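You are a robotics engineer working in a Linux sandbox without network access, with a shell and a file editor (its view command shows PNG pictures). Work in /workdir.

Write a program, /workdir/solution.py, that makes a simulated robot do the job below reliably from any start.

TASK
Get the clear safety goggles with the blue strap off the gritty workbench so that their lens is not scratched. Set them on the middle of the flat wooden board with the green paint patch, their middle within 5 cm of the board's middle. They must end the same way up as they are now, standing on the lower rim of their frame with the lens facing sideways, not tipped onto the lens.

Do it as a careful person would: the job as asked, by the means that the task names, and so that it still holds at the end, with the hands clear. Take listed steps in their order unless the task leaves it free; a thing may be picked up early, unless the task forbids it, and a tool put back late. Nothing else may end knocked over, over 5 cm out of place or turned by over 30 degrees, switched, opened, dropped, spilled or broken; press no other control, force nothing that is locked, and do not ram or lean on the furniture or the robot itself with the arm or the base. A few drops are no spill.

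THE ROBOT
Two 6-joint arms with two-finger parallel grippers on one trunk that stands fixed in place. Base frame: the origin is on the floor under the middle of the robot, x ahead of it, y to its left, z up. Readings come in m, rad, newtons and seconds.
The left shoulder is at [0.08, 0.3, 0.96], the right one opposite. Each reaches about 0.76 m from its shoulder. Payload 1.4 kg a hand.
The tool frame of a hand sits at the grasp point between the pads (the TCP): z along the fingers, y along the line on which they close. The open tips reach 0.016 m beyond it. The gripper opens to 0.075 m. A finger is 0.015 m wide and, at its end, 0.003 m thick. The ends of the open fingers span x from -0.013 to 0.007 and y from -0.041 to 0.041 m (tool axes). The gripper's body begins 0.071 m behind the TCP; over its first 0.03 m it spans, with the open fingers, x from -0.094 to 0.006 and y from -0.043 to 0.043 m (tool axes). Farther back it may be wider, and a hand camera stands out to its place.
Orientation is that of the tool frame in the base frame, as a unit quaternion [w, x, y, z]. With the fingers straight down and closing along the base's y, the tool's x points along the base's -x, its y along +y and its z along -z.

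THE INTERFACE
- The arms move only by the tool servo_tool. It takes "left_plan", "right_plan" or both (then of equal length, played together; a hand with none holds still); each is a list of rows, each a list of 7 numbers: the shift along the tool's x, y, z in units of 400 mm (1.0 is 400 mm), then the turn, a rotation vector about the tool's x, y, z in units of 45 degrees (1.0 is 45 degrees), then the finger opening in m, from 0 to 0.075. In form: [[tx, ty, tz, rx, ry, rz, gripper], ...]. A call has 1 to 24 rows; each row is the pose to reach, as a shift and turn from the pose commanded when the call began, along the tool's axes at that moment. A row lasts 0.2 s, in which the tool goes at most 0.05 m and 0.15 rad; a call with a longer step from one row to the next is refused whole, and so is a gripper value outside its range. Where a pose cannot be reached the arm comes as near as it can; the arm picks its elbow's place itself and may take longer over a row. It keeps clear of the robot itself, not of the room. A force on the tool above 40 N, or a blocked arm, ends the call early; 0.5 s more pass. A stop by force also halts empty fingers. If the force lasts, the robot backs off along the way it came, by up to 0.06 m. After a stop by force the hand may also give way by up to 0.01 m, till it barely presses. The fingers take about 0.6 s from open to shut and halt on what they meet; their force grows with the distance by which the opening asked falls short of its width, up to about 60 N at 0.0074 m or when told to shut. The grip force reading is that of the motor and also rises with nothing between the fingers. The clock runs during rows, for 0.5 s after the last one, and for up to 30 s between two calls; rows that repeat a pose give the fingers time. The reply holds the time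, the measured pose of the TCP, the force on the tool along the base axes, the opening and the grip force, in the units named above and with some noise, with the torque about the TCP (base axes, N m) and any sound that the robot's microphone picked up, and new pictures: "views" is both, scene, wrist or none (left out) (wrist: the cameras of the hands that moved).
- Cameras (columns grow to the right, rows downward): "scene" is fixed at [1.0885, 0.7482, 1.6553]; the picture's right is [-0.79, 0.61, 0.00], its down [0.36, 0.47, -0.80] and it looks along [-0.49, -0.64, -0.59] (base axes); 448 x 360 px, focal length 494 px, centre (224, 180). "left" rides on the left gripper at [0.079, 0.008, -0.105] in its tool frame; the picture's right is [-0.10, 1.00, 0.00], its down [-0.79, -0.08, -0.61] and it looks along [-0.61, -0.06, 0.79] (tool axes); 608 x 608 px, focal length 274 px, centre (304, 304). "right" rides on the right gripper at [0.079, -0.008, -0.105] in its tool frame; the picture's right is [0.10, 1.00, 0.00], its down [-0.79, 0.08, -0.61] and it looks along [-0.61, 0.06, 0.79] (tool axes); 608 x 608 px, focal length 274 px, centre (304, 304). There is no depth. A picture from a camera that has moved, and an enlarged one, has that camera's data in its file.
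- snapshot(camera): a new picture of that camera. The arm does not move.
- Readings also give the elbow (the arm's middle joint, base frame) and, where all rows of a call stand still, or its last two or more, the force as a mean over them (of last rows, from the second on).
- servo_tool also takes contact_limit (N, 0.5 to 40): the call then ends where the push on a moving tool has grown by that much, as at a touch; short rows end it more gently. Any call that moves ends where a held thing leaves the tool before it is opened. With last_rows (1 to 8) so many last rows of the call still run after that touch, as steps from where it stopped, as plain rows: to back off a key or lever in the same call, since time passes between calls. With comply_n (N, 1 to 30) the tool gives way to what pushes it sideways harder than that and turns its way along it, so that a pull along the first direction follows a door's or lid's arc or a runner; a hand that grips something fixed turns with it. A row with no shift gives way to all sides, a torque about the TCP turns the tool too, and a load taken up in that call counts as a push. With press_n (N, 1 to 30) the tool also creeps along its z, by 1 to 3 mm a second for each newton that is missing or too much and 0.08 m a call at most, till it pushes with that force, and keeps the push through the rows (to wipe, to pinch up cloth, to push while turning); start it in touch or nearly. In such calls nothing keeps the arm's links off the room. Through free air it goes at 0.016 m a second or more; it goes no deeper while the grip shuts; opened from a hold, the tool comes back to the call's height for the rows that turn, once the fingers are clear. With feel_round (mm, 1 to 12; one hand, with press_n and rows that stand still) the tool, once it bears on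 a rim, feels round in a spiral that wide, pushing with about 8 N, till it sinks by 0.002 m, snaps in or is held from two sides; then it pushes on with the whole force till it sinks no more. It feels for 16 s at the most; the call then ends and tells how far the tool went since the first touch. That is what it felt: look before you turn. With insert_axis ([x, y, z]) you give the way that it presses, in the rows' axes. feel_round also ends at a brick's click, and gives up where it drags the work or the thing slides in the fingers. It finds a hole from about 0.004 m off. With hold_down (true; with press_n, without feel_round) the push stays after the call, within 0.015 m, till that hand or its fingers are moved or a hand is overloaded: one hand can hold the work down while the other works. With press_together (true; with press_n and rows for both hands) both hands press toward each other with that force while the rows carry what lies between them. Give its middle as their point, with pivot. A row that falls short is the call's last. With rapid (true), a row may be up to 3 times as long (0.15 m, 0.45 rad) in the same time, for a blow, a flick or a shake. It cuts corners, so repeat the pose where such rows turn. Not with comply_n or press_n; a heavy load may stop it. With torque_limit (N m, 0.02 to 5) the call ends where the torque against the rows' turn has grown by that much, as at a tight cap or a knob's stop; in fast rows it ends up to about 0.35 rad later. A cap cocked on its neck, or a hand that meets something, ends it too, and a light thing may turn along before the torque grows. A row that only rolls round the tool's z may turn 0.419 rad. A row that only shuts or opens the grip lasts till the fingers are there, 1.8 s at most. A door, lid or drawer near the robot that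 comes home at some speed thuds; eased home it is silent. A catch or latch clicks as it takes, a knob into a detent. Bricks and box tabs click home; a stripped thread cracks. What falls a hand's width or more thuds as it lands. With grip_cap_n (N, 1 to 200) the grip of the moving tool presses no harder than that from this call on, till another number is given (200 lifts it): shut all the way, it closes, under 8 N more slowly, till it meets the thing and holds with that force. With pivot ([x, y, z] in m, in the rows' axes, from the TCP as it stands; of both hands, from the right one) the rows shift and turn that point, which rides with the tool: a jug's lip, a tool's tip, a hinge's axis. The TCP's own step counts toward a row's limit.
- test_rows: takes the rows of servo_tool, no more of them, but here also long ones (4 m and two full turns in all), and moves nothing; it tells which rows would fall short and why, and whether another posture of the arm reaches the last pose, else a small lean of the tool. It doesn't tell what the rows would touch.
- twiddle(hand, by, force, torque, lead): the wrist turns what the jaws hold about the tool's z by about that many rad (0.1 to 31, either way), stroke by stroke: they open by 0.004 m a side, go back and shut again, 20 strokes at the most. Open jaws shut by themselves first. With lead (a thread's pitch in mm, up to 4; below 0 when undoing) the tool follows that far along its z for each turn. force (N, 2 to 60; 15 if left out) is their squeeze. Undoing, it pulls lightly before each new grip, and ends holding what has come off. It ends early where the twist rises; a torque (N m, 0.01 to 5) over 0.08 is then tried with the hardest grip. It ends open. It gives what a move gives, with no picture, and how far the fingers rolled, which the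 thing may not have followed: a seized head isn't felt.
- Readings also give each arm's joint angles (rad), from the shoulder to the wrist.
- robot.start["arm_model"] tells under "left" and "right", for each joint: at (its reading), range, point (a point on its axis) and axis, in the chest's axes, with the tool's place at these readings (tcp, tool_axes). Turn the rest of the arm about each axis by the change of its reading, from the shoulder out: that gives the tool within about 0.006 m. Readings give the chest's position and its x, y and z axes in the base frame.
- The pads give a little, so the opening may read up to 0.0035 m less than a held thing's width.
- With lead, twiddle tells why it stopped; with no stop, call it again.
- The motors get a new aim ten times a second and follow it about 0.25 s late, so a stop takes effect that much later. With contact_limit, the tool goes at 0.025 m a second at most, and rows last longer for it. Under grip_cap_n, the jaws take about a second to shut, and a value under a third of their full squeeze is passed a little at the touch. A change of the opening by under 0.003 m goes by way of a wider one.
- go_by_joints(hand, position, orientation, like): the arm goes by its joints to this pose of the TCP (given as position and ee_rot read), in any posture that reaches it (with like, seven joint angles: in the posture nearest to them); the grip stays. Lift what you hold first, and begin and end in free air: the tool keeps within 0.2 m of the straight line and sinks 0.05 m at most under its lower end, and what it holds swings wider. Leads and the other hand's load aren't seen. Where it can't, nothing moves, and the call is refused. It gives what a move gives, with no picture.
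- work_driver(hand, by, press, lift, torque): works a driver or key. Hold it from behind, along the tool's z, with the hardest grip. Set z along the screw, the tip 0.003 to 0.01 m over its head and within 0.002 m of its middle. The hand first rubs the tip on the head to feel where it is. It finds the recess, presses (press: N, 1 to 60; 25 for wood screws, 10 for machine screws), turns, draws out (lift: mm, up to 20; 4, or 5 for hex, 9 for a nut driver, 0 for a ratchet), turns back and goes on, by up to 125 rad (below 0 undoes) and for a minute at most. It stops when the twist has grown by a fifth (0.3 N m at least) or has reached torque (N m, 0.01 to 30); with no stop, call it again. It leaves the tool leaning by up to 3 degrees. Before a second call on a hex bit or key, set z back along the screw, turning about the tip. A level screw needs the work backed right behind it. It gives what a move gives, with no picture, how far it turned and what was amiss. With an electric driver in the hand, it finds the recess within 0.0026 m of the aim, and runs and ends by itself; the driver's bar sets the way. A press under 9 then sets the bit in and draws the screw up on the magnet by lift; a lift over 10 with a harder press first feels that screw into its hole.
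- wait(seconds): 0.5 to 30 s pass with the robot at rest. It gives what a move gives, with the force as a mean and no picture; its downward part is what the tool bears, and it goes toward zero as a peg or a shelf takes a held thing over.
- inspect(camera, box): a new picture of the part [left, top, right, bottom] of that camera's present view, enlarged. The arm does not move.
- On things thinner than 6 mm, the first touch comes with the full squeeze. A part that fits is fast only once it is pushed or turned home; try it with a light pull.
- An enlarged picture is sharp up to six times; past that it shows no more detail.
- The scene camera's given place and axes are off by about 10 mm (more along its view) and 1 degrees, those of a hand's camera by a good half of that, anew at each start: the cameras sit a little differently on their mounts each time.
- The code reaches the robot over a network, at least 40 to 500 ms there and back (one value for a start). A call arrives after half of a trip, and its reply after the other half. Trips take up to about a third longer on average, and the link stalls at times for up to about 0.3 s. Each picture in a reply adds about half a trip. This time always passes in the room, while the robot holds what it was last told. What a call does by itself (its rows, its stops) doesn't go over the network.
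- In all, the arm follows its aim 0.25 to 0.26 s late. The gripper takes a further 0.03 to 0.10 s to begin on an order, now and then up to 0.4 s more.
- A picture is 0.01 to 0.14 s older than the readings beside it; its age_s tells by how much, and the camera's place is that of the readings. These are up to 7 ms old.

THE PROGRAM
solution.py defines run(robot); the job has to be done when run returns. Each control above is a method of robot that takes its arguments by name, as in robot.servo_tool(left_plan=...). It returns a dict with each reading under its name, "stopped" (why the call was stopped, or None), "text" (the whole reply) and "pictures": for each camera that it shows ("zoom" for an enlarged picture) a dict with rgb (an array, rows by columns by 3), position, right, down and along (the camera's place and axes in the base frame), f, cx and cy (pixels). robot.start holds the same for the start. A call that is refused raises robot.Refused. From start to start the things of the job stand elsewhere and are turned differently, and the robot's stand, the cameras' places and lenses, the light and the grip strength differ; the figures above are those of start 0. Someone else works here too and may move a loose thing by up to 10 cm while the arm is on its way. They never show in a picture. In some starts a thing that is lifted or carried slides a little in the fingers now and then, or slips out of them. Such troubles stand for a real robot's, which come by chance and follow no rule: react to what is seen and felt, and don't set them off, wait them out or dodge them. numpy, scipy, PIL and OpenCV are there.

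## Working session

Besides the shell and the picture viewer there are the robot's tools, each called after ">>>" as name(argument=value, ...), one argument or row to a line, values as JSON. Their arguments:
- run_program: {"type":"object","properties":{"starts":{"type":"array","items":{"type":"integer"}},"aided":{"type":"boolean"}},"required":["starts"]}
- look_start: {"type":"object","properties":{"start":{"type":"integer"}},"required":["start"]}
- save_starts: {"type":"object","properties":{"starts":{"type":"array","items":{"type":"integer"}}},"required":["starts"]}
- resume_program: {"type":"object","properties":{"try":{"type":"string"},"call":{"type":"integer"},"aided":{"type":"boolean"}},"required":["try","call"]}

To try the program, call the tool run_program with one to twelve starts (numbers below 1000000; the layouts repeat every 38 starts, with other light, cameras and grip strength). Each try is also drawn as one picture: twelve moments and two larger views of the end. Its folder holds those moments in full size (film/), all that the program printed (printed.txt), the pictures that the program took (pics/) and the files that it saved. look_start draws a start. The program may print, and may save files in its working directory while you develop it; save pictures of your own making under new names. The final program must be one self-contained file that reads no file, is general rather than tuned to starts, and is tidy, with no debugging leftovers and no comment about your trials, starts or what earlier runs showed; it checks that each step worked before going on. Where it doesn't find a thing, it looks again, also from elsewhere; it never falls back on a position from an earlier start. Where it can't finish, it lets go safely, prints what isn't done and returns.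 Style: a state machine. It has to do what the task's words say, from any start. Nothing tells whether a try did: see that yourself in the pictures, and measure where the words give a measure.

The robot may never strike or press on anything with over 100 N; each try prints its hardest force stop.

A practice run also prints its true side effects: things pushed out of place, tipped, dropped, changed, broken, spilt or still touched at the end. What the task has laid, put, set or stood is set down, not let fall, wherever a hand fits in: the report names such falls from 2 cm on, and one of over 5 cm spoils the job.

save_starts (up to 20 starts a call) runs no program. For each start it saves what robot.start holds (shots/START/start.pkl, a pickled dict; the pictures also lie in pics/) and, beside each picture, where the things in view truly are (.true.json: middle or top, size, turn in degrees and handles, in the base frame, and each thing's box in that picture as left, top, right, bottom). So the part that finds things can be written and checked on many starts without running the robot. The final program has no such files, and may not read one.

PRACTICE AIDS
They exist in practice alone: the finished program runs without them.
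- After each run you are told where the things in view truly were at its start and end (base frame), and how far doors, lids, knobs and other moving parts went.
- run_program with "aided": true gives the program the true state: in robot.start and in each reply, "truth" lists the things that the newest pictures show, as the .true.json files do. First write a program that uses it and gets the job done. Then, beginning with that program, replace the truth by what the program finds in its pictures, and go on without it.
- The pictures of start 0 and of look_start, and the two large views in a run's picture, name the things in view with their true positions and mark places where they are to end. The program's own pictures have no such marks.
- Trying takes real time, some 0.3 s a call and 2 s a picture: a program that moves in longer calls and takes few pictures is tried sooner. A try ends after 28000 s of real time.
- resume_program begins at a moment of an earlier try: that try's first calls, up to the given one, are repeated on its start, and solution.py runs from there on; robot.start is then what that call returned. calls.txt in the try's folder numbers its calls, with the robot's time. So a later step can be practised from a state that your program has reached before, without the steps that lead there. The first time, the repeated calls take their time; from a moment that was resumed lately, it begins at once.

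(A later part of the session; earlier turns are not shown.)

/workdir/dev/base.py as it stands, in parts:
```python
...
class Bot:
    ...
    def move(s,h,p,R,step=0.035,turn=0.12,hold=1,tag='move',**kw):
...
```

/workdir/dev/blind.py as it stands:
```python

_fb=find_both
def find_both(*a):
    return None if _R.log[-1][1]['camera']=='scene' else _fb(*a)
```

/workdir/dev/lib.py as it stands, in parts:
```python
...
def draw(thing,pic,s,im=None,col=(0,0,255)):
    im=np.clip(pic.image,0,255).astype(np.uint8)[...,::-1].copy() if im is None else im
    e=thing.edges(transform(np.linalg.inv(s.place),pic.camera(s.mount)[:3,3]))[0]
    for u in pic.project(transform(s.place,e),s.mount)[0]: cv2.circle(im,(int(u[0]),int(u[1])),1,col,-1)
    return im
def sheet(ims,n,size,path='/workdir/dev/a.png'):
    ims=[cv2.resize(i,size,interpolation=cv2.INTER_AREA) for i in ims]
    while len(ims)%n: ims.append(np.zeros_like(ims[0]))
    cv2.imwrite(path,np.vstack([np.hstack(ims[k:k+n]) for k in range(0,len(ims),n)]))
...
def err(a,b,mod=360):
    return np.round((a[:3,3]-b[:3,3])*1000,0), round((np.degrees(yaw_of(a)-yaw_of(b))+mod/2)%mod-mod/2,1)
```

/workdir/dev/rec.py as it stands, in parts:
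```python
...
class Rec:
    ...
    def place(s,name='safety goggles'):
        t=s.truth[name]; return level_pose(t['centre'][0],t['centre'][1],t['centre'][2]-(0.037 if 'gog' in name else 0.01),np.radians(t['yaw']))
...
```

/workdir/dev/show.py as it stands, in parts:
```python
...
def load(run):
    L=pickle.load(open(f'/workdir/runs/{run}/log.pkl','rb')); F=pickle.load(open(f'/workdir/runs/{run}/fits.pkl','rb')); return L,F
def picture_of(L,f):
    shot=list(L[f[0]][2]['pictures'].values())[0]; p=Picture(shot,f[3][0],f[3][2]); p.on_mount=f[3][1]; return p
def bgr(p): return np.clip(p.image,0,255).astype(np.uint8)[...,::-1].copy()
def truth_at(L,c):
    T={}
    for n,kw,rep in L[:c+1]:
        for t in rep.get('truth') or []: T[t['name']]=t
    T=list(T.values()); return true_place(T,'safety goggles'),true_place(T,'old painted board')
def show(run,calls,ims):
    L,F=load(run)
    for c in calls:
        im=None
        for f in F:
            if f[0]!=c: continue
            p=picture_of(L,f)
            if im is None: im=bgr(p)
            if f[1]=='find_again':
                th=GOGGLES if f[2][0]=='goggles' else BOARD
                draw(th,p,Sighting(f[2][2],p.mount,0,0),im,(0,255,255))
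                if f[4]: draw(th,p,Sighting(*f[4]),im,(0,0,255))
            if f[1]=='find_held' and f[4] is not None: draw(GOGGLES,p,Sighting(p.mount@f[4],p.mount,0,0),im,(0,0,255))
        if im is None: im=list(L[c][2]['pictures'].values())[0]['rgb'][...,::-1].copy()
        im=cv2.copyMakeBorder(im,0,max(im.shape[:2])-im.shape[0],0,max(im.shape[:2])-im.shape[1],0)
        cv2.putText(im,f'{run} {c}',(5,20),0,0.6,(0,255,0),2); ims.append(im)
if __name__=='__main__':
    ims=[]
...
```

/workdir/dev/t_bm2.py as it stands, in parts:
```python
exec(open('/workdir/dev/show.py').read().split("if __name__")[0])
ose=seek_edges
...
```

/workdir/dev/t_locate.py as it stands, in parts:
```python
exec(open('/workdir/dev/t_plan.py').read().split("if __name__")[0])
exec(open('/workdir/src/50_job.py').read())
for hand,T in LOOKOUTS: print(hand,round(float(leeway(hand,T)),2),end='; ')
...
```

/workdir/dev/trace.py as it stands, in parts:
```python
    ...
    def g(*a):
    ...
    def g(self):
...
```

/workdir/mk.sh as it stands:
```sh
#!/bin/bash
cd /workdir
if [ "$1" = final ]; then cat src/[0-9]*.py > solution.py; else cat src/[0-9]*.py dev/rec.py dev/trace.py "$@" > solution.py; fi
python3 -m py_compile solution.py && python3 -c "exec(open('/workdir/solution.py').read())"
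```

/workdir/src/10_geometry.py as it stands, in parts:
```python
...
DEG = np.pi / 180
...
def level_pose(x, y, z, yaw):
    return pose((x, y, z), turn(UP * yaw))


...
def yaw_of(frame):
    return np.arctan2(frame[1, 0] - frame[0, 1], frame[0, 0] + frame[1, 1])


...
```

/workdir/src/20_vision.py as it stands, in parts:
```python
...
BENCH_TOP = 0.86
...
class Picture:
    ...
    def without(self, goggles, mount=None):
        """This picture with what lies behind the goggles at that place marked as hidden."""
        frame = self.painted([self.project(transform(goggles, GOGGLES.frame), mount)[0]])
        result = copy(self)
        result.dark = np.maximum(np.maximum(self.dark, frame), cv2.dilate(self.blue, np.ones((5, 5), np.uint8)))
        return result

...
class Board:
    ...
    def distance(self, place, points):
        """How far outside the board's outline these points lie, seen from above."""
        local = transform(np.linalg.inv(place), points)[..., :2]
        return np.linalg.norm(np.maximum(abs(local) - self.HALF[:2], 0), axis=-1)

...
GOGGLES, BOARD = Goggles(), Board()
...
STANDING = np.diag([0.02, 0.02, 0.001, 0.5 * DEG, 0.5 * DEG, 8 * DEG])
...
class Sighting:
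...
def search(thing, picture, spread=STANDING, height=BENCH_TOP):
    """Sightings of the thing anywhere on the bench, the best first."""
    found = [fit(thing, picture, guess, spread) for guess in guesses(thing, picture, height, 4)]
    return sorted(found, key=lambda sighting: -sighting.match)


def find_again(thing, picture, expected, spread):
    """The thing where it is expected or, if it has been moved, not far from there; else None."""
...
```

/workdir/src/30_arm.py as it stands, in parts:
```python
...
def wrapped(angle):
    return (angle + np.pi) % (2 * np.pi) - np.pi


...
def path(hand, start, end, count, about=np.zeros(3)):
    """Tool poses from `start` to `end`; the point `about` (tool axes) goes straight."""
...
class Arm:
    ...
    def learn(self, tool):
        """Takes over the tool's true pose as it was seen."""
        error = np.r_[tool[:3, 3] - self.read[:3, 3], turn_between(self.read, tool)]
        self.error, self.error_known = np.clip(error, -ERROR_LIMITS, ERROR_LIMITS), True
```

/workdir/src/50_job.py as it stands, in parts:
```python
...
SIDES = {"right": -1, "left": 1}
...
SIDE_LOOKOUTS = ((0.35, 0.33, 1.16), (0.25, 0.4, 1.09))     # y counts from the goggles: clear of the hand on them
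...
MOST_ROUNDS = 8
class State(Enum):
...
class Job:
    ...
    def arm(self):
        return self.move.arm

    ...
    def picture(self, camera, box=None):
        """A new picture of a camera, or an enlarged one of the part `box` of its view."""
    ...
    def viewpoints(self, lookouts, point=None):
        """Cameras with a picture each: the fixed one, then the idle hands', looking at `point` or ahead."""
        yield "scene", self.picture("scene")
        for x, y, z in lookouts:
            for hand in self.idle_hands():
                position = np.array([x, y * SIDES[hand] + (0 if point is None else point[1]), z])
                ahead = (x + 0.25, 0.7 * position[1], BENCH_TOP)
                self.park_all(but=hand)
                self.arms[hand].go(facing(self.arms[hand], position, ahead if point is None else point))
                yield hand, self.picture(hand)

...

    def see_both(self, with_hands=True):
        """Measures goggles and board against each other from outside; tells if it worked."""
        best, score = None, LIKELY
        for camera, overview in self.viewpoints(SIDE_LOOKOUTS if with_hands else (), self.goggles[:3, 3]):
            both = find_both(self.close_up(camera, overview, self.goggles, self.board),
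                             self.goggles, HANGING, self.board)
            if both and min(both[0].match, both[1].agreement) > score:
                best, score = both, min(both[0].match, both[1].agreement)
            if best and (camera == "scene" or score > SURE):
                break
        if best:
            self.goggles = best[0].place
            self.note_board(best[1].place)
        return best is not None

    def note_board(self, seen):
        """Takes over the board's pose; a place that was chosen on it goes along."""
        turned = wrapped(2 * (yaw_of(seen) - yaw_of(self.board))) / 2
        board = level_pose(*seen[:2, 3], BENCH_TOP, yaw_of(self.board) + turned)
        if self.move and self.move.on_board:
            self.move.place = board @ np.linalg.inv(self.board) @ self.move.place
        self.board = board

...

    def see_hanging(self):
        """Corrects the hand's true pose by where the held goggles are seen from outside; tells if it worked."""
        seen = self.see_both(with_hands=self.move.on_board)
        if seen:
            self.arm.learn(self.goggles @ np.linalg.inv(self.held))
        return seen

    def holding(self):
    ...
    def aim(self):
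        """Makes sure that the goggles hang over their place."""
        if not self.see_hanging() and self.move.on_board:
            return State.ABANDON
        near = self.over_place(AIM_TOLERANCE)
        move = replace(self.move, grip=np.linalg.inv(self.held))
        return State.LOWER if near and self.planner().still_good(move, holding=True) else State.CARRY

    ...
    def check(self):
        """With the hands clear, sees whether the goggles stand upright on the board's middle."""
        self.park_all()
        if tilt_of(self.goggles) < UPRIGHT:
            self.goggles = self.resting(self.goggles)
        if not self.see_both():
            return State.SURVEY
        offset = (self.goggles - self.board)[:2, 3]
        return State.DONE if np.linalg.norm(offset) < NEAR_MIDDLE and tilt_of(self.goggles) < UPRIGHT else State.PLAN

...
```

>>> run_program(
  starts=[22,23,26,27,28],
  aided=true,
)

```text
start 22: the program ran to its end; ended at 69 s after 53 calls; force stops 0; side effects: none; picture: runs/014_start22/film.png
truly, at the start (base frame, m): safety goggles middle [0.512, -0.19, 0.897], turned -27.0 degrees; old painted board middle [0.509, 0.099, 0.87], turned 114.0 degrees; big screwdriver middle [0.405, 0.592, 0.896], turned -172.0 degrees; oilstone middle [0.702, 0.23, 0.876], turned -90.0 degrees; oak chisel middle [0.438, 0.666, 0.901], turned 21.0 degrees; ash tool handle middle [0.313, 0.682, 0.896], turned -78.0 degrees; paring chisel middle [0.785, 0.21, 0.87], turned 84.0 degrees; pine block middle [0.705, -0.285, 0.895], turned -90.0 degrees; tool tub middle [0.434, 0.7, 0.902], turned -90.0 degrees; wedge carton middle [0.771, 0.443, 0.918], turned -111.0 degrees; stubby screwdriver middle [0.341, 0.718, 0.886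], turned 97.0 degrees; nail middle [0.705, -0.23, 0.946], slid to 0.0 (shut 0.0, open 0.029); left screw thread middle [0.705, -0.005, 0.91], slid to -0.0075 (shut -0.008, open 0.0); left screw middle [0.705, -0.005, 0.917], turned to -1080.0 degrees (shut -1080.0, open 0.0); rusty bolster middle [0.462, 0.726, 0.906], turned 178.0 degrees
truly, at the end (base frame, m): safety goggles middle [0.491, 0.11, 0.917], turned 84.0 degrees; old painted board middle [0.509, 0.099, 0.87], turned 113.0 degrees; big screwdriver middle [0.405, 0.592, 0.896], turned -172.0 degrees; long chisel middle [0.448, 0.592, 0.887], turned 180.0 degrees; ash tool handle middle [0.313, 0.682, 0.896], turned -78.0 degrees; wide chisel middle [0.435, 0.646, 0.882], turned 178.0 degrees; stubby screwdriver middle [0.341, 0.718, 0.886], turned 97.0 degrees; oak chisel middle [0.438, 0.666, 0.901], turned 21.0 degrees; tool tub middle [0.434, 0.7, 0.902], turned -90.0 degrees; clear screwdriver middle [0.518, 0.622, 0.893], turned 172.0 degrees; rusty bolster middle [0.462, 0.726, 0.906], turned 178.0 degrees; beech tool handle middle [0.346, 0.779, 0.9], turned -8.0 degrees; weathered packer middle [0.35, 0.777, 0.874], turned 179.0 degrees; striped screwdriver middle [0.307, 0.807, 0.93], turned 175.0 degrees; mortise chisel middle [0.51, 0.7, 0.888], turned -162.0 degrees; narrow chisel middle [0.438, 0.75, 0.88], turned -178.0 degrees
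truly, parts that move: nail slides from 0 (shut) to 29 (open) mm: 0 at the start, 0 to 0 on the way, 0 at the end; left screw thread slides from -8 (shut) to 0 (open) mm: -7.5 at the start, -7.5 to -7.5 on the way, -7.5 at the end; left screw turns from -1080 (shut) to 0 (open) degrees: -1080 at the start, -1080 to -1080 on the way, -1080 at the end; right screw turns from -1080 (shut) to 0 (open) degrees: 0 at the start, 0 to 0 on the way, 0 at the end
Done: the goggles stand on the middle of the board.

start 23: the program ran to its end; ended at 152 s after 105 calls; force stops 0; side effects: none; picture: runs/014_start23/film.png
truly, at the start (base frame, m): safety goggles middle [0.458, -0.221, 0.897], turned 151.0 degrees; old painted board middle [0.431, 0.222, 0.87], turned -41.0 degrees; pine block middle [0.655, -0.335, 0.895], turned -90.0 degrees; tool tub middle [0.384, 0.65, 0.902], turned -90.0 degrees; oilstone middle [0.652, 0.18, 0.876], turned -90.0 degrees; right screw middle [0.655, -0.135, 0.909], turned to 0.0 degrees (shut -1080.0, open 0.0); beech block with a brass plate middle [0.655, -0.095, 0.883], turned -90.0 degrees; left screw thread middle [0.655, -0.055, 0.91], slid to -0.0075 (shut -0.008, open 0.0); left screw middle [0.655, -0.055, 0.917], turned to -1080.0 degrees (shut -1080.0, open 0.0); wedge carton middle [0.721, 0.393, 0.918], turned -111.0 degrees; brick middle [0.5, -0.13, 0.537], turned -86.0 degrees; oil can middle [0.5, -0.37, 0.533], turned 70.0 degrees; paring chisel middle [0.735, 0.16, 0.87], turned 84.0 degrees
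truly, at the end (base frame, m): safety goggles middle [0.447, 0.206, 0.917], turned 169.0 degrees; old painted board middle [0.431, 0.222, 0.87], turned -41.0 degrees; ash tool handle middle [0.263, 0.632, 0.896], turned -78.0 degrees; stubby screwdriver middle [0.291, 0.668, 0.886], turned 97.0 degrees; oak chisel middle [0.388, 0.616, 0.901], turned 21.0 degrees; orange pliers middle [0.411, 0.644, 0.899], turned -155.0 degrees; orange pliers handle middle [0.394, 0.644, 0.898], turned to 0.0 degrees (shut 0.0, open 28.0); tool tub middle [0.384, 0.65, 0.902], turned -90.0 degrees; rusty bolster middle [0.412, 0.676, 0.906], turned 178.0 degrees; beech tool handle middle [0.296, 0.729, 0.9], turned -8.0 degrees; weathered packer middle [0.3, 0.727, 0.874], turned 179.0 degrees; striped screwdriver middle [0.257, 0.757, 0.93], turned 175.0 degrees; narrow chisel middle [0.388, 0.7, 0.88], turned -178.0 degrees; red screwdriver middle [0.314, 0.749, 0.881], turned 173.0 degrees; grey bolster middle [0.5, 0.664, 0.914], turned -99.0 degrees; blue screwdriver middle [0.345, 0.766, 0.884], turned 1.0 degrees
truly, parts that move: right screw turns from -1080 (shut) to 0 (open) degrees: 0 at the start, 0 to 0 on the way, 0 at the end; left screw thread slides from -8 (shut) to 0 (open) mm: -7.5 at the start, -7.5 to -7.5 on the way, -7.5 at the end; left screw turns from -1080 (shut) to 0 (open) degrees: -1080 at the start, -1080 to -1080 on the way, -1080 at the end; ultrasonic bath timer knob turns from 0 (shut) to 270 (open) degrees: 0 at the start, 0 to 0 on the way, 0 at the end; nail slides from 0 (shut) to 29 (open) mm: 0 at the start, 0 to 0 on the way, 0 at the end; orange pliers handle turns from 0 (shut) to 28 (open) degrees: 0 at the start, 0 to 0 on the way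, 0 at the end
Done: the goggles stand on the middle of the board.

start 26: the program ran to its end; ended at 559 s after 322 calls; force stops 0; side effects: none; picture: runs/014_start26/film.png
truly, at the start (base frame, m): safety goggles middle [0.482, 0.006, 0.897], turned -25.0 degrees; old painted board middle [0.508, 0.22, 0.87], turned 95.0 degrees; pine block middle [0.705, -0.285, 0.895], turned -90.0 degrees; right screw middle [0.705, -0.085, 0.909], turned to 0.0 degrees (shut -1080.0, open 0.0); oak chisel middle [0.438, 0.666, 0.901], turned 21.0 degrees; beech block with a brass plate middle [0.705, -0.045, 0.883], turned -90.0 degrees; oilstone middle [0.702, 0.23, 0.876], turned -90.0 degrees; orange pliers middle [0.461, 0.694, 0.899], turned -155.0 degrees; tool tub middle [0.434, 0.7, 0.902], turned -90.0 degrees; left screw thread middle [0.705, -0.005, 0.91], slid to -0.0075 (shut -0.008, open 0.0); left screw middle [0.705, -0.005, 0.917], turned to -1080.0 degrees (shut -1080.0, open 0.0); oil can middle [0.55, -0.32, 0.533], turned 70.0 degrees; brick middle [0.55, -0.08, 0.537], turned -86.0 degrees; mortise chisel middle [0.51, 0.7, 0.888], turned -162.0 degrees
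truly, at the end (base frame, m): safety goggles middle [0.547, 0.075, 0.897], turned -35.0 degrees; old painted board middle [0.508, 0.22, 0.87], turned 95.0 degrees; ash tool handle middle [0.313, 0.682, 0.896], turned -78.0 degrees; oak chisel middle [0.438, 0.666, 0.901], turned 21.0 degrees; stubby screwdriver middle [0.341, 0.718, 0.886], turned 97.0 degrees; orange pliers middle [0.461, 0.694, 0.899], turned -155.0 degrees; tool tub middle [0.434, 0.7, 0.902], turned -90.0 degrees; rusty bolster middle [0.462, 0.726, 0.906], turned 178.0 degrees; beech tool handle middle [0.346, 0.779, 0.9], turned -8.0 degrees; mortise chisel middle [0.51, 0.7, 0.888], turned -162.0 degrees; weathered packer middle [0.35, 0.777, 0.874], turned 179.0 degrees; striped screwdriver middle [0.307, 0.807, 0.93], turned 175.0 degrees; red screwdriver middle [0.364, 0.799, 0.881], turned 173.0 degrees; grey bolster middle [0.55, 0.714, 0.914], turned -99.0 degrees; black screwdriver middle [0.471, 0.788, 0.913], turned -180.0 degrees; orange screwdriver middle [0.459, 0.788, 0.883], turned -174.0 degrees
truly, parts that move: right screw turns from -1080 (shut) to 0 (open) degrees: 0 at the start, 0 to 0 on the way, 0 at the end; left screw thread slides from -8 (shut) to 0 (open) mm: -7.5 at the start, -7.5 to -7.5 on the way, -7.5 at the end; left screw turns from -1080 (shut) to 0 (open) degrees: -1080 at the start, -1080 to -1080 on the way, -1080 at the end; nail slides from 0 (shut) to 29 (open) mm: 0 at the start, 0 to 0 on the way, 0 at the end; orange pliers handle turns from 0 (shut) to 28 (open) degrees: 0 at the start, 0 to 0 on the way, 0 at the end; vice jaw slides from 0 (shut) to 80 (open) mm: 0 at the start, 0 to 0 on the way, 0 at the end
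Not done: the goggles are not known to stand on the middle of the board, as every try went wrong.

start 27: the program ran to its end; ended at 107 s after 78 calls; force stops 0; side effects: none; picture: runs/014_start27/film.png
truly, at the start (base frame, m): safety goggles middle [0.375, -0.276, 0.897], turned 121.0 degrees; old painted board middle [0.471, 0.141, 0.87], turned 176.0 degrees; oilstone middle [0.602, 0.18, 0.876], turned -90.0 degrees; wedge carton middle [0.671, 0.393, 0.918], turned -111.0 degrees; paring chisel middle [0.685, 0.16, 0.87], turned 84.0 degrees; pine block middle [0.605, -0.335, 0.895], turned -90.0 degrees; oak chisel middle [0.338, 0.616, 0.901], turned 21.0 degrees; orange pliers middle [0.361, 0.644, 0.899], turned -155.0 degrees; mortise chisel middle [0.41, 0.65, 0.888], turned -162.0 degrees; tool tub middle [0.334, 0.65, 0.902], turned -90.0 degrees; grey bolster middle [0.45, 0.664, 0.914], turned -99.0 degrees; ash tool handle middle [0.213, 0.632, 0.896], turned -78.0 degrees; rusty bolster middle [0.362, 0.676, 0.906], turned 178.0 degrees; right screw middle [0.605, -0.135, 0.909], turned to 0.0 degrees (shut -1080.0, open 0.0); marked pine rail middle [0.765, 0.15, 0.88], turned -90.0 degrees; left screw thread middle [0.605, -0.055, 0.91], slid to -0.0075 (shut -0.008, open 0.0)
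truly, at the end (base frame, m): safety goggles middle [0.455, 0.141, 0.917], turned 146.0 degrees; old painted board middle [0.471, 0.141, 0.87], turned 176.0 degrees; big screwdriver middle [0.305, 0.542, 0.896], turned -172.0 degrees; wide chisel middle [0.335, 0.596, 0.882], turned 178.0 degrees; oak chisel middle [0.338, 0.616, 0.901], turned 21.0 degrees; ash tool handle middle [0.213, 0.632, 0.896], turned -78.0 degrees; stubby screwdriver middle [0.241, 0.668, 0.886], turned 97.0 degrees; orange pliers middle [0.361, 0.644, 0.899], turned -155.0 degrees; orange pliers handle middle [0.344, 0.644, 0.898], turned to 0.0 degrees (shut 0.0, open 28.0); tool tub middle [0.334, 0.65, 0.902], turned -90.0 degrees; long-nose pliers middle [0.316, 0.67, 0.881], turned -146.0 degrees; rusty bolster middle [0.362, 0.676, 0.906], turned 178.0 degrees; mortise chisel middle [0.41, 0.65, 0.888], turned -162.0 degrees; narrow chisel middle [0.338, 0.7, 0.88], turned -178.0 degrees; beech tool handle middle [0.246, 0.729, 0.9], turned -8.0 degrees; grey bolster middle [0.45, 0.664, 0.914], turned -99.0 degrees
truly, parts that move: right screw turns from -1080 (shut) to 0 (open) degrees: 0 at the start, 0 to 0 on the way, 0 at the end; left screw thread slides from -8 (shut) to 0 (open) mm: -7.5 at the start, -7.5 to -7.5 on the way, -7.5 at the end; left screw turns from -1080 (shut) to 0 (open) degrees: -1080 at the start, -1080 to -1080 on the way, -1080 at the end; nail slides from 0 (shut) to 29 (open) mm: 0 at the start, 0 to 0 on the way, 0 at the end; orange pliers handle turns from 0 (shut) to 28 (open) degrees: 0 at the start, 0 to 0 on the way, 0 at the end
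Done: the goggles stand on the middle of the board.

start 28: the program ran to its end; ended at 169 s after 108 calls; force stops 0; side effects: none; picture: runs/014_start28/film.png
truly, at the start (base frame, m): safety goggles middle [0.456, -0.19, 0.897], turned -62.0 degrees; old painted board middle [0.44, 0.184, 0.87], turned -114.0 degrees; mortar lump middle [0.613, -0.415, 0.865], turned -40.0 degrees; mortar lump middle [0.632, -0.353, 0.864], turned -90.0 degrees; mortar lump middle [0.614, -0.586, 0.865], turned 10.0 degrees; pine block middle [0.655, -0.235, 0.895], turned -90.0 degrees; bent pin middle [0.665, -0.238, 0.937], turned -90.0 degrees; oilstone middle [0.652, 0.28, 0.876], turned -90.0 degrees; nail middle [0.655, -0.18, 0.946], slid to 0.0 (shut 0.0, open 0.029); chalked brick middle [0.73, -0.52, 0.9], turned -90.0 degrees; brick cutting tray middle [0.73, -0.52, 0.882], turned -90.0 degrees; sanding block middle [0.745, -0.305, 0.875], turned -88.0 degrees; paring chisel middle [0.735, 0.26, 0.87], turned 84.0 degrees; left screw thread middle [0.655, 0.045, 0.91], slid to -0.0075 (shut -0.008, open 0.0); left screw middle [0.655, 0.045, 0.917], turned to -1080.0 degrees (shut -1080.0, open 0.0); centre punch middle [0.748, -0.165, 0.865], turned -66.0 degrees
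truly, at the end (base frame, m): safety goggles middle [0.451, 0.162, 0.917], turned 97.0 degrees; old painted board middle [0.44, 0.184, 0.87], turned -114.0 degrees; big screwdriver middle [0.355, 0.642, 0.896], turned -172.0 degrees; split chisel handle middle [0.315, 0.671, 0.884], turned 6.0 degrees; long chisel middle [0.398, 0.642, 0.887], turned 180.0 degrees; maroon screwdriver middle [0.376, 0.662, 0.889], turned -172.0 degrees; wide chisel middle [0.385, 0.696, 0.882], turned 178.0 degrees; ash tool handle middle [0.263, 0.732, 0.896], turned -78.0 degrees; marking awl middle [0.419, 0.661, 0.875], turned -176.0 degrees; oak chisel middle [0.388, 0.716, 0.901], turned 21.0 degrees; stubby screwdriver middle [0.291, 0.768, 0.886], turned 97.0 degrees; broken chisel handle middle [0.338, 0.737, 0.877], turned -173.0 degrees; clear screwdriver middle [0.468, 0.672, 0.893], turned 172.0 degrees; orange pliers middle [0.411, 0.744, 0.899], turned -155.0 degrees; orange pliers handle middle [0.394, 0.744, 0.898], turned to 0.0 degrees (shut 0.0, open 28.0); tool tub middle [0.384, 0.75, 0.902], turned -90.0 degrees
truly, parts that move: nail slides from 0 (shut) to 29 (open) mm: 0 at the start, 0 to 0 on the way, 0 at the end; left screw thread slides from -8 (shut) to 0 (open) mm: -7.5 at the start, -7.5 to -7.5 on the way, -7.5 at the end; left screw turns from -1080 (shut) to 0 (open) degrees: -1080 at the start, -1080 to -1080 on the way, -1080 at the end; vice jaw slides from 0 (shut) to 80 (open) mm: 0 at the start, 0 to 0 on the way, 0 at the end; right screw turns from -1080 (shut) to 0 (open) degrees: 0 at the start, 0 to 0 on the way, 0 at the end; orange pliers handle turns from 0 (shut) to 28 (open) degrees: 0 at the start, 0 to 0 on the way, 0 at the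 end
Done: the goggles stand on the middle of the board.
```

```bash
cd /workdir && for s in 22 23 27 28; do grep -E "^(aim|lower|check|abandon|recover)" runs/014_start$s/out.txt | cut -c1-190; echo; done; head -50 runs/014_start26/out.txt | cut -c1-190
```

```text
aim>LOWER c34 g0.99 b1.00 <l 0.99 [7 3 3] 0d t3/3> | g[-9  8  3] -0d t3/3 z36 err[ 4.1 -2.7  2.5]
lower>RELEASE c43 h0/1 g0.97 b1.00 <l 0.97 [8 3 3] -1d t1/0> | g[-8 12  3] 0d t1/0 z21 rel[17 12 21] -29d lobes-2
check>DONE c52 g1.00 b0.83 <r 0.99 [10 -6  1] 5d t4/1> | g[-20  69   1] 5d t4/1 z20 rel[17 12 20] -29d lobes-2

recover>SURVEY c23  | g[-2 27 52] 11d t2/1 z0
aim>LOWER c48  | g[-1  1  0] 1d t1/1 z35 err[-0.6 -1.9 -0.5]
lower>RELEASE c52 h1/1 | g[ 1  2 -1] -0d t1/0 z2 rel[ 176 -156    2] 21d lobes161
aim>LOWER c86 g0.99 b0.97 <r 1.00 [ 2  4 -1] -0d t3/1> | g[13 12 -1] 2d t3/1 z41 err[-0.1 -2.9  2.2]
lower>RELEASE c95 h1/0 g0.99 b1.00*0.9 <r 0.99 [ 1  3 -1] -1d t0/3> | g[13 14 -1] 1d t0/3 z22 rel[24 -2 22] 31d lobes3
check>DONE c104 g1.00 b1.00 <r 1.00 [ 1 -2  1] -2d t1/0> | g[9 9 1] 0d t1/0 z20 rel[23 -2 20] 30d lobes3

recover>SURVEY c26  | g[-9  9 39] 16d t0/1 z0
aim>LOWER c58 g1.00 b1.00*0.9 <r 1.00 [ 1  1 -3] 1d t2/2> | g[-2  7 -3] 2d t2/2 z43 err[-0.   2.   5.5]
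lower>RELEASE c68 h0/0 g1.00 b1.00*0.8 <r 1.00 [ 0  2 -2] 2d t1/1> | g[-1  9 -2] 3d t1/1 z23 rel[17  0 23] -30d lobes-3
check>DONE c77 g1.00 b1.00 <r 1.00 [2 2 0] 0d t0/1> | g[-4  8  0] 2d t0/1 z20 rel[16  1 20] -30d lobes-4

aim>LOWER c34 g0.99 b0.99 <l 0.99 [ 1 -8 -2] -1d t1/1> | g[-6 -3 -2] -4d t1/1 z40 err[ 1.   1.7 -0.7]
lower>LIFT c46 h1/0 g1.00 b- g0.99 b0.67 <l 0.99 [  0 -22  -1] -2d t2/1> | g[-17   7  -1] -6d t2/1 z24 rel[17 11 24] 30d lobes-3
aim>LOWER c59 g1.00 b0.65 <l 1.00 [  3 -13  -2] -1d t0/2> g0.99 b0.72 <l 0.99 [ -6 -30  -2] -8d t1/2> | g[-23  13  -2] -7d t1/2 z39 err[ 3.1  0.4 -4.5]
lower>LIFT c70 h0/0 g0.99 b0.67 <l 0.99 [ 1 -9 -3] -1d t1/2> g0.99 b0.98 <l 0.99 [  1 -16  -2] -2d t1/2> | g[-14   5  -2] -6d t1/2 z21 rel[26 30 21] 38d lobes1
aim>LOWER c85 g0.99 b0.63 <l 0.99 [  2 -12  -2] -1d t1/3> g0.99 b1.00 <l 0.99 [  2 -20  -2] -1d t1/3> | g[-18   9  -2] -5d t1/3 z45 err[ 4.   0.1 -2.9]
lower>RELEASE c98 h0/0 g0.99 b- g0.99 b0.66 <l 0.99 [  0 -23  -2] -1d t1/3> | g[-19  14  -2] -5d t1/3 z23 rel[15 21 23] 31d lobes-6
check>DONE c107 g1.00 b0.99 <r 1.00 [3 3 0] 1d t1/0> | g[12 13  0] -6d t1/0 z20 rel[16 19 20] 31d lobes-5

survey>PLAN c8  | g[ 7 -9  0] -1d t1/1 z0 b[ 12 -26   0] 2d
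plan>APPROACH c8  | left a-38aw l18 e0.20 w0.19 [20  0 20] 30d
approach>DESCEND c10 g1.00 | g[ 3 -6  0] -0d t0/1 z0 err[1.  3.2 0.1]
descend>GRIP c15 g1.00 g1.00 | g[-2 -9  0] -1d t0/1 z0
grip>LIFT c17 h1/2 | g[-1 -9  0] 0d t1/1 z0
lift>CARRY c21 h1/0 | g[ 0 -7  0] 0d t0/0 z42
carry>CARRY c23 h0/0 | g[ 1 -4 -2] -0d t1/1 z30
carry>LIFT c23  | g[ 1 -4 -2] -0d t1/1 z30
lift>CARRY c25 h0/0 | g[ 1 -4 -1] -0d t0/1 z39
carry>CARRY c27 h1/0 | g[ 2 -2 -4] -0d t1/2 z53
carry>AIM c29 h1/0 | g[ 1  1 -5] 0d t1/2 z43
aim>ABANDON c37 g- g0.89*0.9 b1.00*0.9 <r 0.54 [-42  -4  -5] 6d t1/2> | g[ 1  1 -5] 0d t1/2 z43 err[-0.1  3.2  0.1]
abandon>SURVEY c41  | g[ -4 -12   2] -0d t1/1 z0
survey>PLAN c47  | g[ 7 -8  0] -0d t0/1 z0 b[ 10 -23   0] 1d
plan>APPROACH c47  | left a-57aw l18 e0.20 w0.19 [20  0 20] 30d
approach>DESCEND c49 g0.99 | g[ 2 -7  0] 0d t0/1 z0 err[0.4 3.2 0.2]
descend>GRIP c53 g0.99 g0.98 | g[ -3 -10   0] -1d t0/1 z0
grip>LIFT c55 h1/2 | g[ -1 -11  -1] -0d t1/0 z0
lift>CARRY c58 h1/1 | g[ -2 -10   0] -0d t1/1 z38
carry>CARRY c60 h0/0 | g[ 0 -5 -2] -1d t1/1 z37
carry>CARRY c62 h0/0 | g[ 0 -2 -3] -1d t0/1 z40
carry>AIM c65 h0/0 | g[-1  0 -5] -1d t0/2 z44
aim>ABANDON c73 g- g0.99*0.9 b0.99*0.9 <r 0.34 [-60 -21  -5] 18d t0/2> | g[-1  0 -5] -1d t0/2 z44 err[-0.4  3.7  0.2]
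abandon>SURVEY c77  | g[ -3 -12   0] -1d t0/1 z0
survey>PLAN c83  | g[  7 -10   0] -0d t0/1 z0 b[  9 -21   0] 2d
plan>APPROACH c83  | left a-13aw l26 e0.20 w0.17 [20  0 20] 30d
approach>DESCEND c85 g0.99 | g[ 3 -9  0] 1d t0/1 z0 err[1.3 3.9 0.3]
descend>GRIP c89 g1.00 g1.00 | g[ 0 -7  0] -1d t0/1 z0
grip>LIFT c91 h2/1 | g[ 1 -7 -2] 1d t1/1 z3
lift>CARRY c95 h1/0 | g[ 0 -8  1] -0d t0/1 z40
carry>CARRY c97 h0/0 | g[ 3 -5 -2] 0d t0/1 z41
carry>CARRY c99 h0/0 | g[ 3 -2 -5] 0d t1/3 z52
carry>AIM c101 h0/0 | g[ 2  0 -7] 1d t0/3 z46
aim>ABANDON c109 g- g0.86 b- | g[ 2  0 -7] 1d t0/3 z46 err[0.9 3.1 0.4]
abandon>SURVEY c113  | g[ -3 -11   1] 1d t1/1 z0
survey>PLAN c119  | g[ 7 -9  0] -0d t1/1 z0 b[ 10 -24   0] 1d
plan>APPROACH c119  | left a26to l33 e0.20 w0.17 [20  0 20] -30d
approach>DESCEND c121 g0.99 | g[  5 -12   0] 0d t0/1 z0 err[1.3 2.9 0.4]
descend>GRIP c127 g1.00 g0.99 | g[-2 -9  0] -1d t0/1 z0
grip>LIFT c129 h2/1 | g[ -1 -10  -2] -1d t1/0 z1
lift>CARRY c132 h1/2 | g[ 1 -9 -3] -0d t0/1 z38
carry>CARRY c134 h0/0 | g[ 2 -7 -4] 1d t1/3 z41
carry>CARRY c136 h1/0 | g[ 4 -3 -6] 1d t0/3 z47
carry>AIM c140 h0/0 | g[ 4 -1 -7] 1d t1/3 z47
aim>ABANDON c148 g1.00 b- g0.84 b- | g[ 3 -2 -7] 1d t1/3 z47 err[1.3 3.5 0.5]
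abandon>SURVEY c153  | g[  0 -10   3] 0d t2/1 z0
survey>PLAN c160  | g[ 7 -9  0] 0d t0/1 z0 b[ 10 -22   0] 1d
plan>APPROACH c160  | left a-38aw l18 e0.20 w0.12 [20  0 20] 30d
approach>DESCEND c162 g1.00 | g[ 4 -6  0] 1d t0/1 z0 err[0.6 2.8 0.4]
descend>GRIP c166 g1.00 g1.00 | g[ 0 -9  0] 1d t0/1 z0
```

```bash
cd /workdir && python3 dev/show.py 014_start26:29,34,37,109,145,148 014_start28:43,46,56,59 014_start22:34,52
```

```text
(no output)
```

View /workdir/dev/a.png

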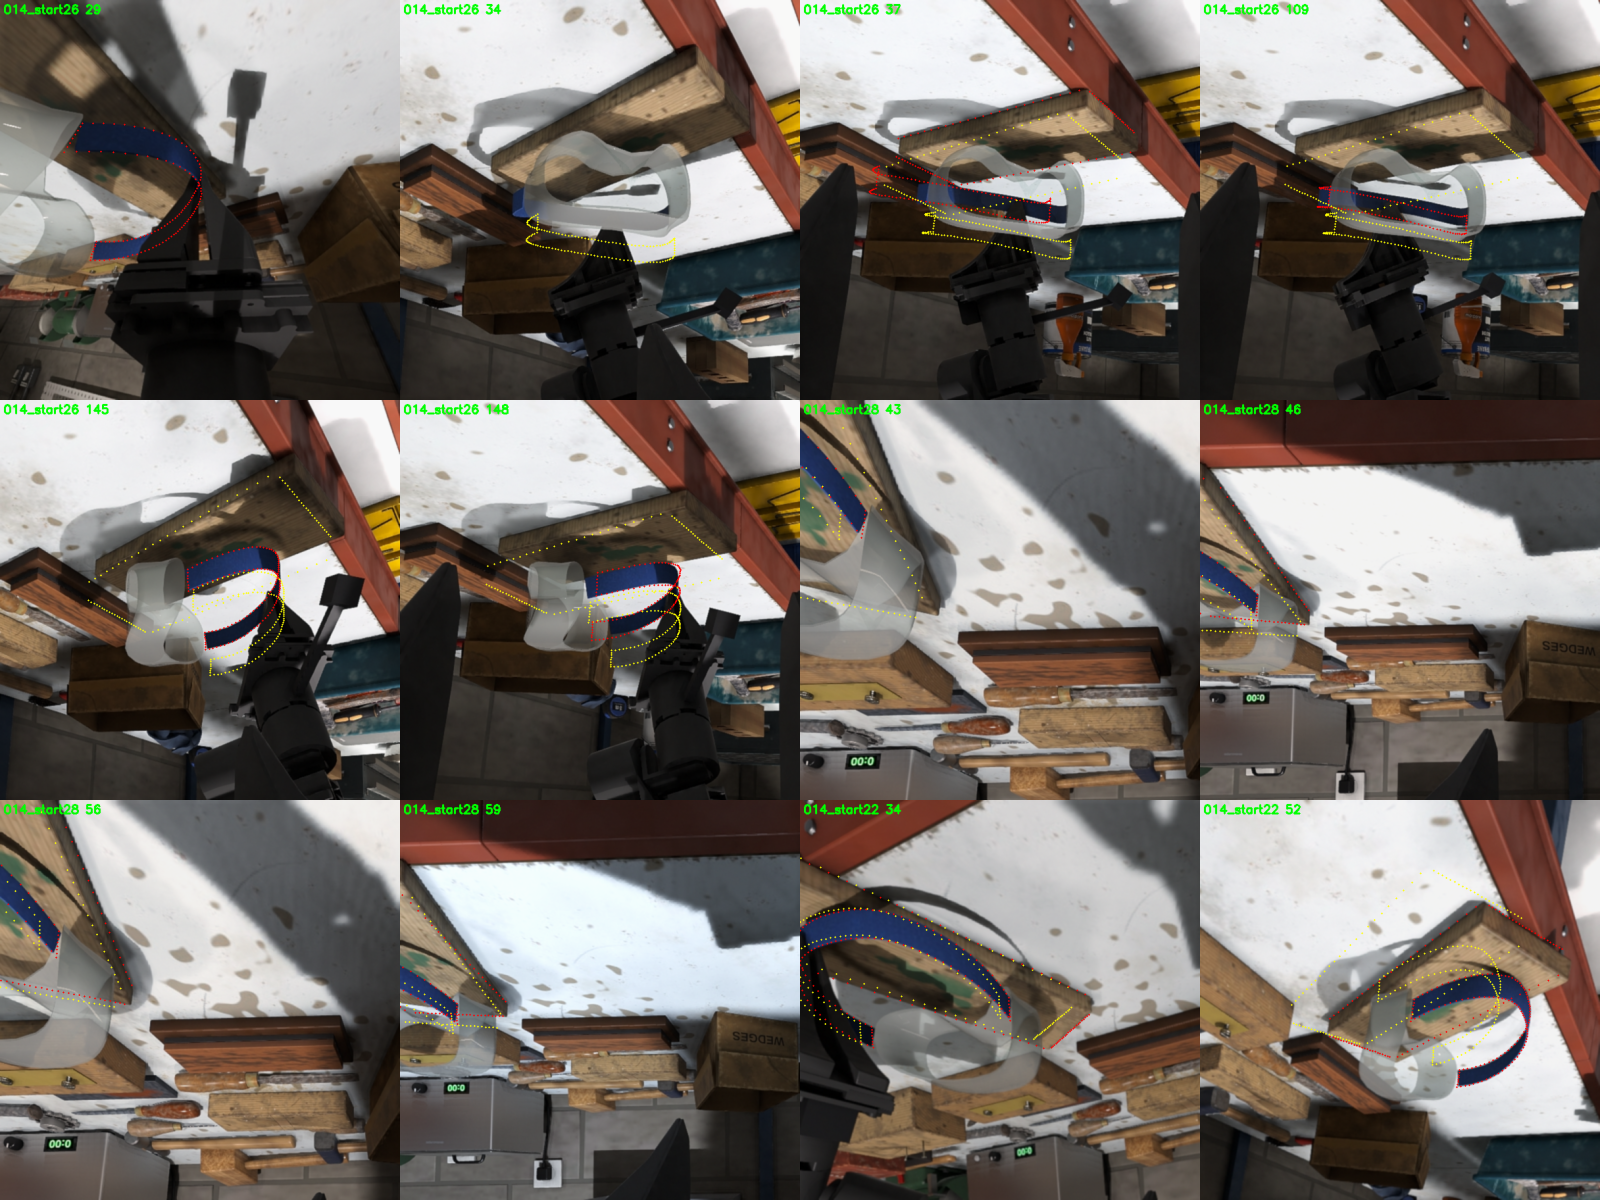

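```bash
cd /workdir && cat > dev/t_own.py <<'EOF'
exec(open('/workdir/dev/show.py').read().split("if __name__")[0])
import re
ims=[]
for run in sys.argv[1:]:
    run=os.path.basename(run); L,F=load(run)
    lines=open(f'/workdir/runs/{run}/out.txt').read().split('\n')
    b_err=None; n=0
    for l in lines:
        m=re.search(r' b\[ *(-?\d+) +(-?\d+) +(-?\d+)\] (-?\d+)d',l)
        if m: b_err=[int(x) for x in m.groups()]; fresh=True
        if l.startswith('carry>AIM') and fresh and n<2:
            c=int(re.search(r' c(\d+)',l).group(1)); g,b=truth_at(L,c)
            if BOARD.distance(b,g[:3,3])>0.02: continue
            fresh=False; n+=1
            f=[f for f in F if f[0]==c and f[1]=='find_held'][0]; p=picture_of(L,f)
            board=level_pose(b[0,3]+b_err[0]/1000,b[1,3]+b_err[1]/1000,BENCH_TOP,yaw_of(b)+b_err[3]*DEG)
            gog=p.mount@f[4]
            t=np.linalg.inv(b)@g; dr=np.linalg.inv(board)@gog
            s=find_again(BOARD,p.without(gog),board,STANDING)
            im=bgr(p); draw(BOARD,p,Sighting(board,p.mount,0,0),im,(0,255,255))
            out=f"{run} {c} dead {err(dr,t,180)}"
            if s:
                e=np.linalg.inv(s.place)@s.mount@f[4]
                if abs(wrapped(yaw_of(t)-yaw_of(e)))>2: e=level_pose(0,0,0,np.pi)@e
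                out+=f" own {s.agreement:.2f}*{s.evidence:.1f} {err(e,t,180)}"; draw(BOARD,p,s,im)
            print(out); cv2.putText(im,f'{run} {c}',(5,30),0,1,(0,255,0),2); ims.append(im)
sheet(ims[:20],5,(310,310))
EOF
python3 dev/t_own.py runs/01[234]*
```

```text
012_start10 99 dead (array([-17.,  12.,  -6.]), np.float64(-1.9)) own 0.76*0.9 (array([-5.,  3., -3.]), np.float64(0.9))
012_start17 27 dead (array([-20.,   9.,   3.]), np.float64(-5.5)) own 0.98*0.9 (array([-5., -1.,  3.]), np.float64(-1.0))
012_start36 29 dead (array([ 4., 10., -3.]), np.float64(7.4))
012_start6 70 dead (array([21., 12., -2.]), np.float64(-3.6)) own 0.98*0.9 (array([-1.,  4.,  2.]), np.float64(-3.1))
013_start12 30 dead (array([6., 1., 3.]), np.float64(1.4)) own 0.99*0.9 (array([3., 2., 2.]), np.float64(0.5))
013_start14 34 dead (array([-9., 21.,  6.]), np.float64(7.4))
013_start15 29 dead (array([ 8., -6.,  2.]), np.float64(-1.9)) own 1.00*0.8 (array([-6.,  2., -2.]), np.float64(-2.7))
013_start19 45 dead (array([-6.,  1.,  3.]), np.float64(3.0)) own 1.00*0.9 (array([-2.,  1.,  1.]), np.float64(-0.4))
013_start20 68 dead (array([-0.,  2.,  8.]), np.float64(-4.1))
013_start22 57 dead (array([12., -9.,  0.]), np.float64(3.4)) own 0.99*1.0 (array([2., 3., 1.]), np.float64(1.3))
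013_start22 243 dead (array([12.,  6., -1.]), np.float64(-9.4)) own 0.83*1.0 (array([ 2., 10., -0.]), np.float64(-2.7))
013_start24 31 dead (array([-6., 10.,  2.]), np.float64(-0.2)) own 0.91*0.9 (array([-1.,  9.,  2.]), np.float64(0.8))
013_start25 66 dead (array([ 6.,  3., -5.]), np.float64(-1.6)) own 1.00*0.9 (array([ 1.,  5., -1.]), np.float64(1.7))
013_start8 67 dead (array([-7.,  1., -2.]), np.float64(-0.2)) own 1.00*1.0 (array([2., 0., 1.]), np.float64(0.1))
013_start9 28 dead (array([3., 6., 4.]), np.float64(2.4)) own 0.88*0.9 (array([-3.,  6., -0.]), np.float64(1.7))
014_start22 29 dead (array([-1., -7.,  2.]), np.float64(-0.5)) own 1.00*1.0 (array([-3.,  3.,  2.]), np.float64(-0.1))
014_start23 81 dead (array([ 8.,  6., -2.]), np.float64(-1.7)) own 1.00*1.0 (array([-2., -1., -1.]), np.float64(-0.1))
014_start26 29 dead (array([28.,  8., -5.]), np.float64(-1.7))
014_start26 65 dead (array([24.,  8., -5.]), np.float64(-1.8))
014_start27 53 dead (array([-10.,  12.,  -4.]), np.float64(-2.3)) own 0.94*0.9 (array([ 1., 13., -2.]), np.float64(3.2))
014_start28 29 dead (array([-7.,  1., -2.]), np.float64(-2.4)) own 0.77*1.0 (array([-1.,  5., -3.]), np.float64(1.4))
```

View /workdir/dev/a.png

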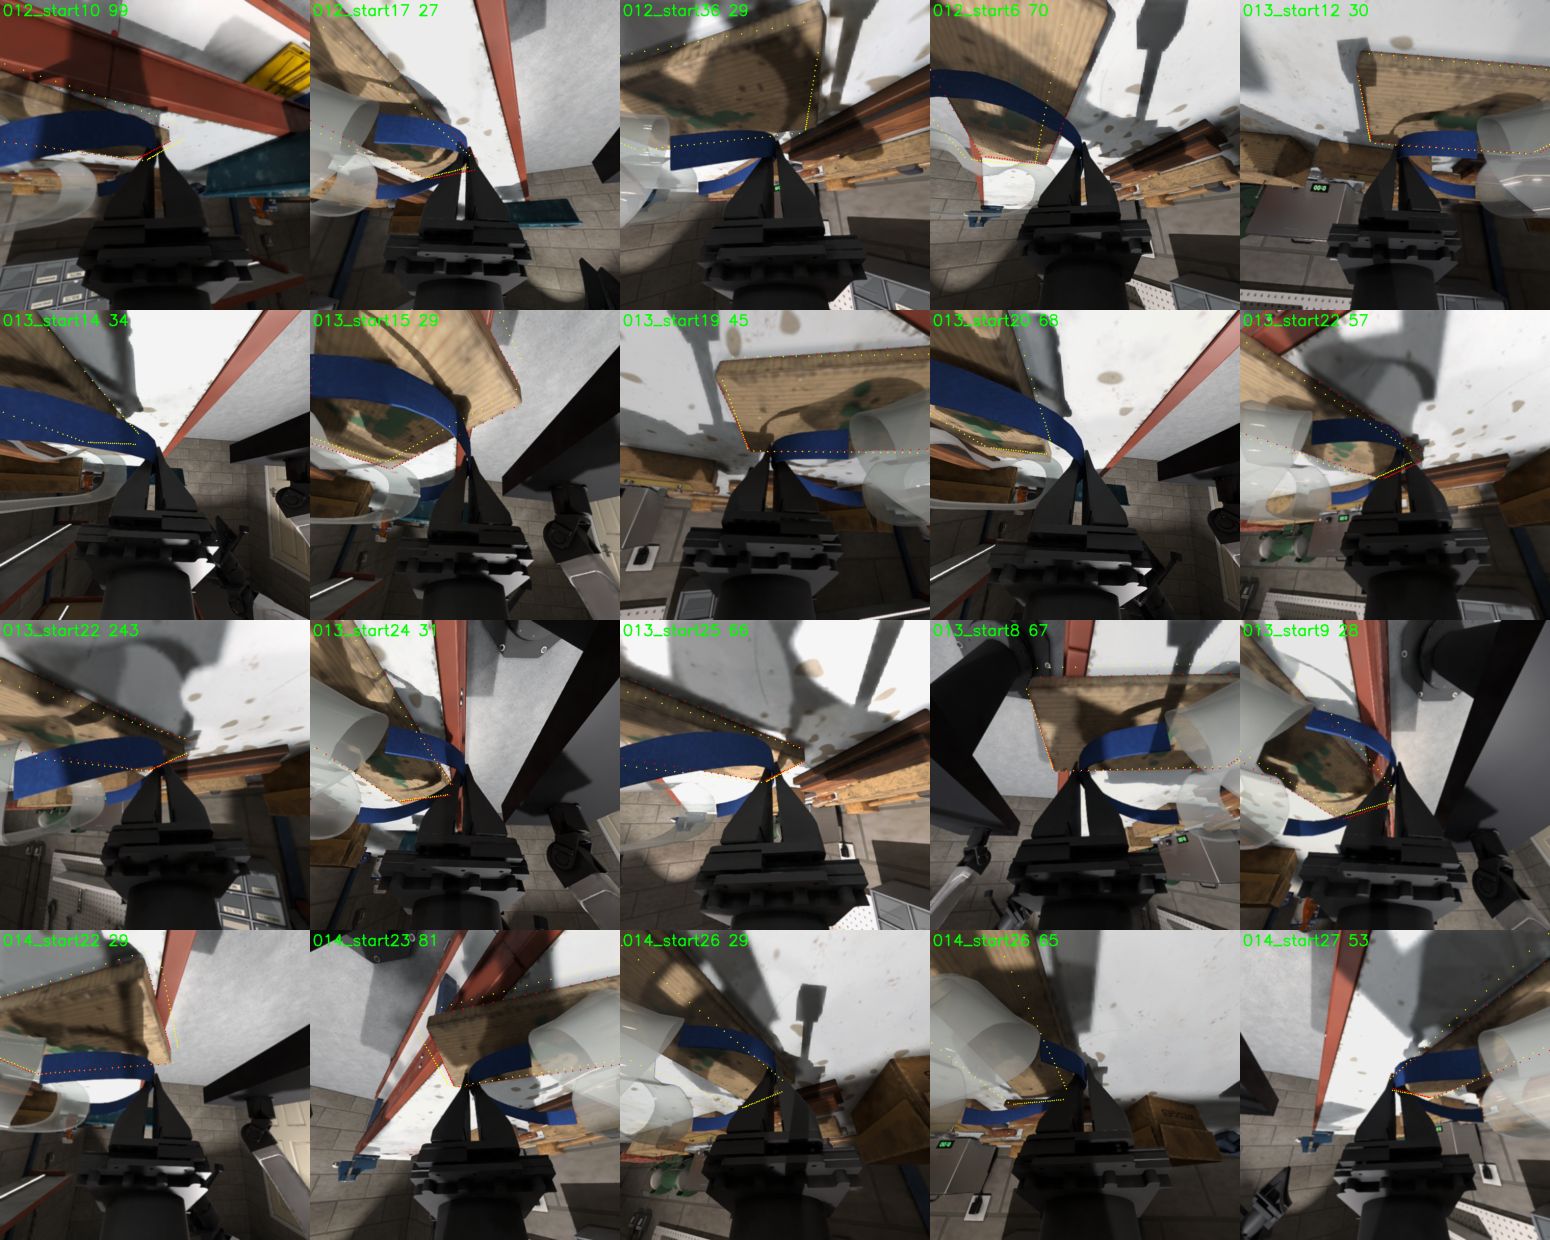

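```bash
cd /workdir && python3 - <<'EOF'
def sub(path,old,new):
    s=open(path).read(); assert s.count(old)==1,(path,old,s.count(old)); open(path,'w').write(s.replace(old,new))
J='src/50_job.py'
sub(J,'''                position = np.array([x, y * SIDES[hand] + (0 if point is None else point[1]), z])
''','''                position = np.array([x, np.clip(y * SIDES[hand] + (0 if point is None else point[1]), -0.4, 0.4), z])
''')
sub(J,'''    def see_both(self, with_hands=True):
''','''    def see_both(self, lookouts):
''')
sub(J,'''self.viewpoints(SIDE_LOOKOUTS if with_hands else (), self.goggles[:3, 3])''','''self.viewpoints(lookouts, self.goggles[:3, 3])''')
sub(J,'''        if best:
            self.goggles = best[0].place
            self.note_board(best[1].place)
        return best is not None
''','''        if best:
            self.goggles = best[0].place
            self.note_board(best[1].place)
            if self.held is not None:
                self.arm.learn(self.goggles @ np.linalg.inv(self.held))
        return best is not None
''')
sub(J,'''    def see_hanging(self):
        """Corrects the hand's true pose by where the held goggles are seen from outside; tells if it worked."""
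        seen = self.see_both(with_hands=self.move.on_board)
        if seen:
            self.arm.learn(self.goggles @ np.linalg.inv(self.held))
        return seen
''','''    def see_board_below(self):
        """Updates the board from the camera of the hand that holds the goggles; tells if it worked."""
        sighting = find_again(BOARD, self.picture(self.arm.hand).without(self.goggles), self.board, STANDING)
        if sighting is None or sighting.agreement < 0.7:
            return False
        self.arm.learn(sighting.mount)
        self.note_board(self.arm.tool @ sighting.relative)
        self.goggles = self.arm.tool @ self.held
        return True

    def see_hanging(self):
        """Measures the held goggles against the board, with the most exact camera that shows both."""
        return self.see_both(()) or self.move.on_board and (self.see_board_below() or self.see_both(SIDE_LOOKOUTS))
''')
sub(J,'''        if not self.see_both():
            return State.SURVEY''','''        if not self.see_both(SIDE_LOOKOUTS):
            return State.SURVEY''')
sub(J,'''        """Makes sure that the goggles hang over their place."""
        if not self.see_hanging() and self.move.on_board:
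''','''        """Makes sure that the goggles hang over their place.

        Where no camera shows that, other grips are tried first; in the end the readings must do.
        """
        if not self.see_hanging() and self.move.on_board and self.rounds < MOST_ROUNDS / 2:
''')
EOF
./mk.sh dev/blind.py && echo ok
```

```text
ok
```

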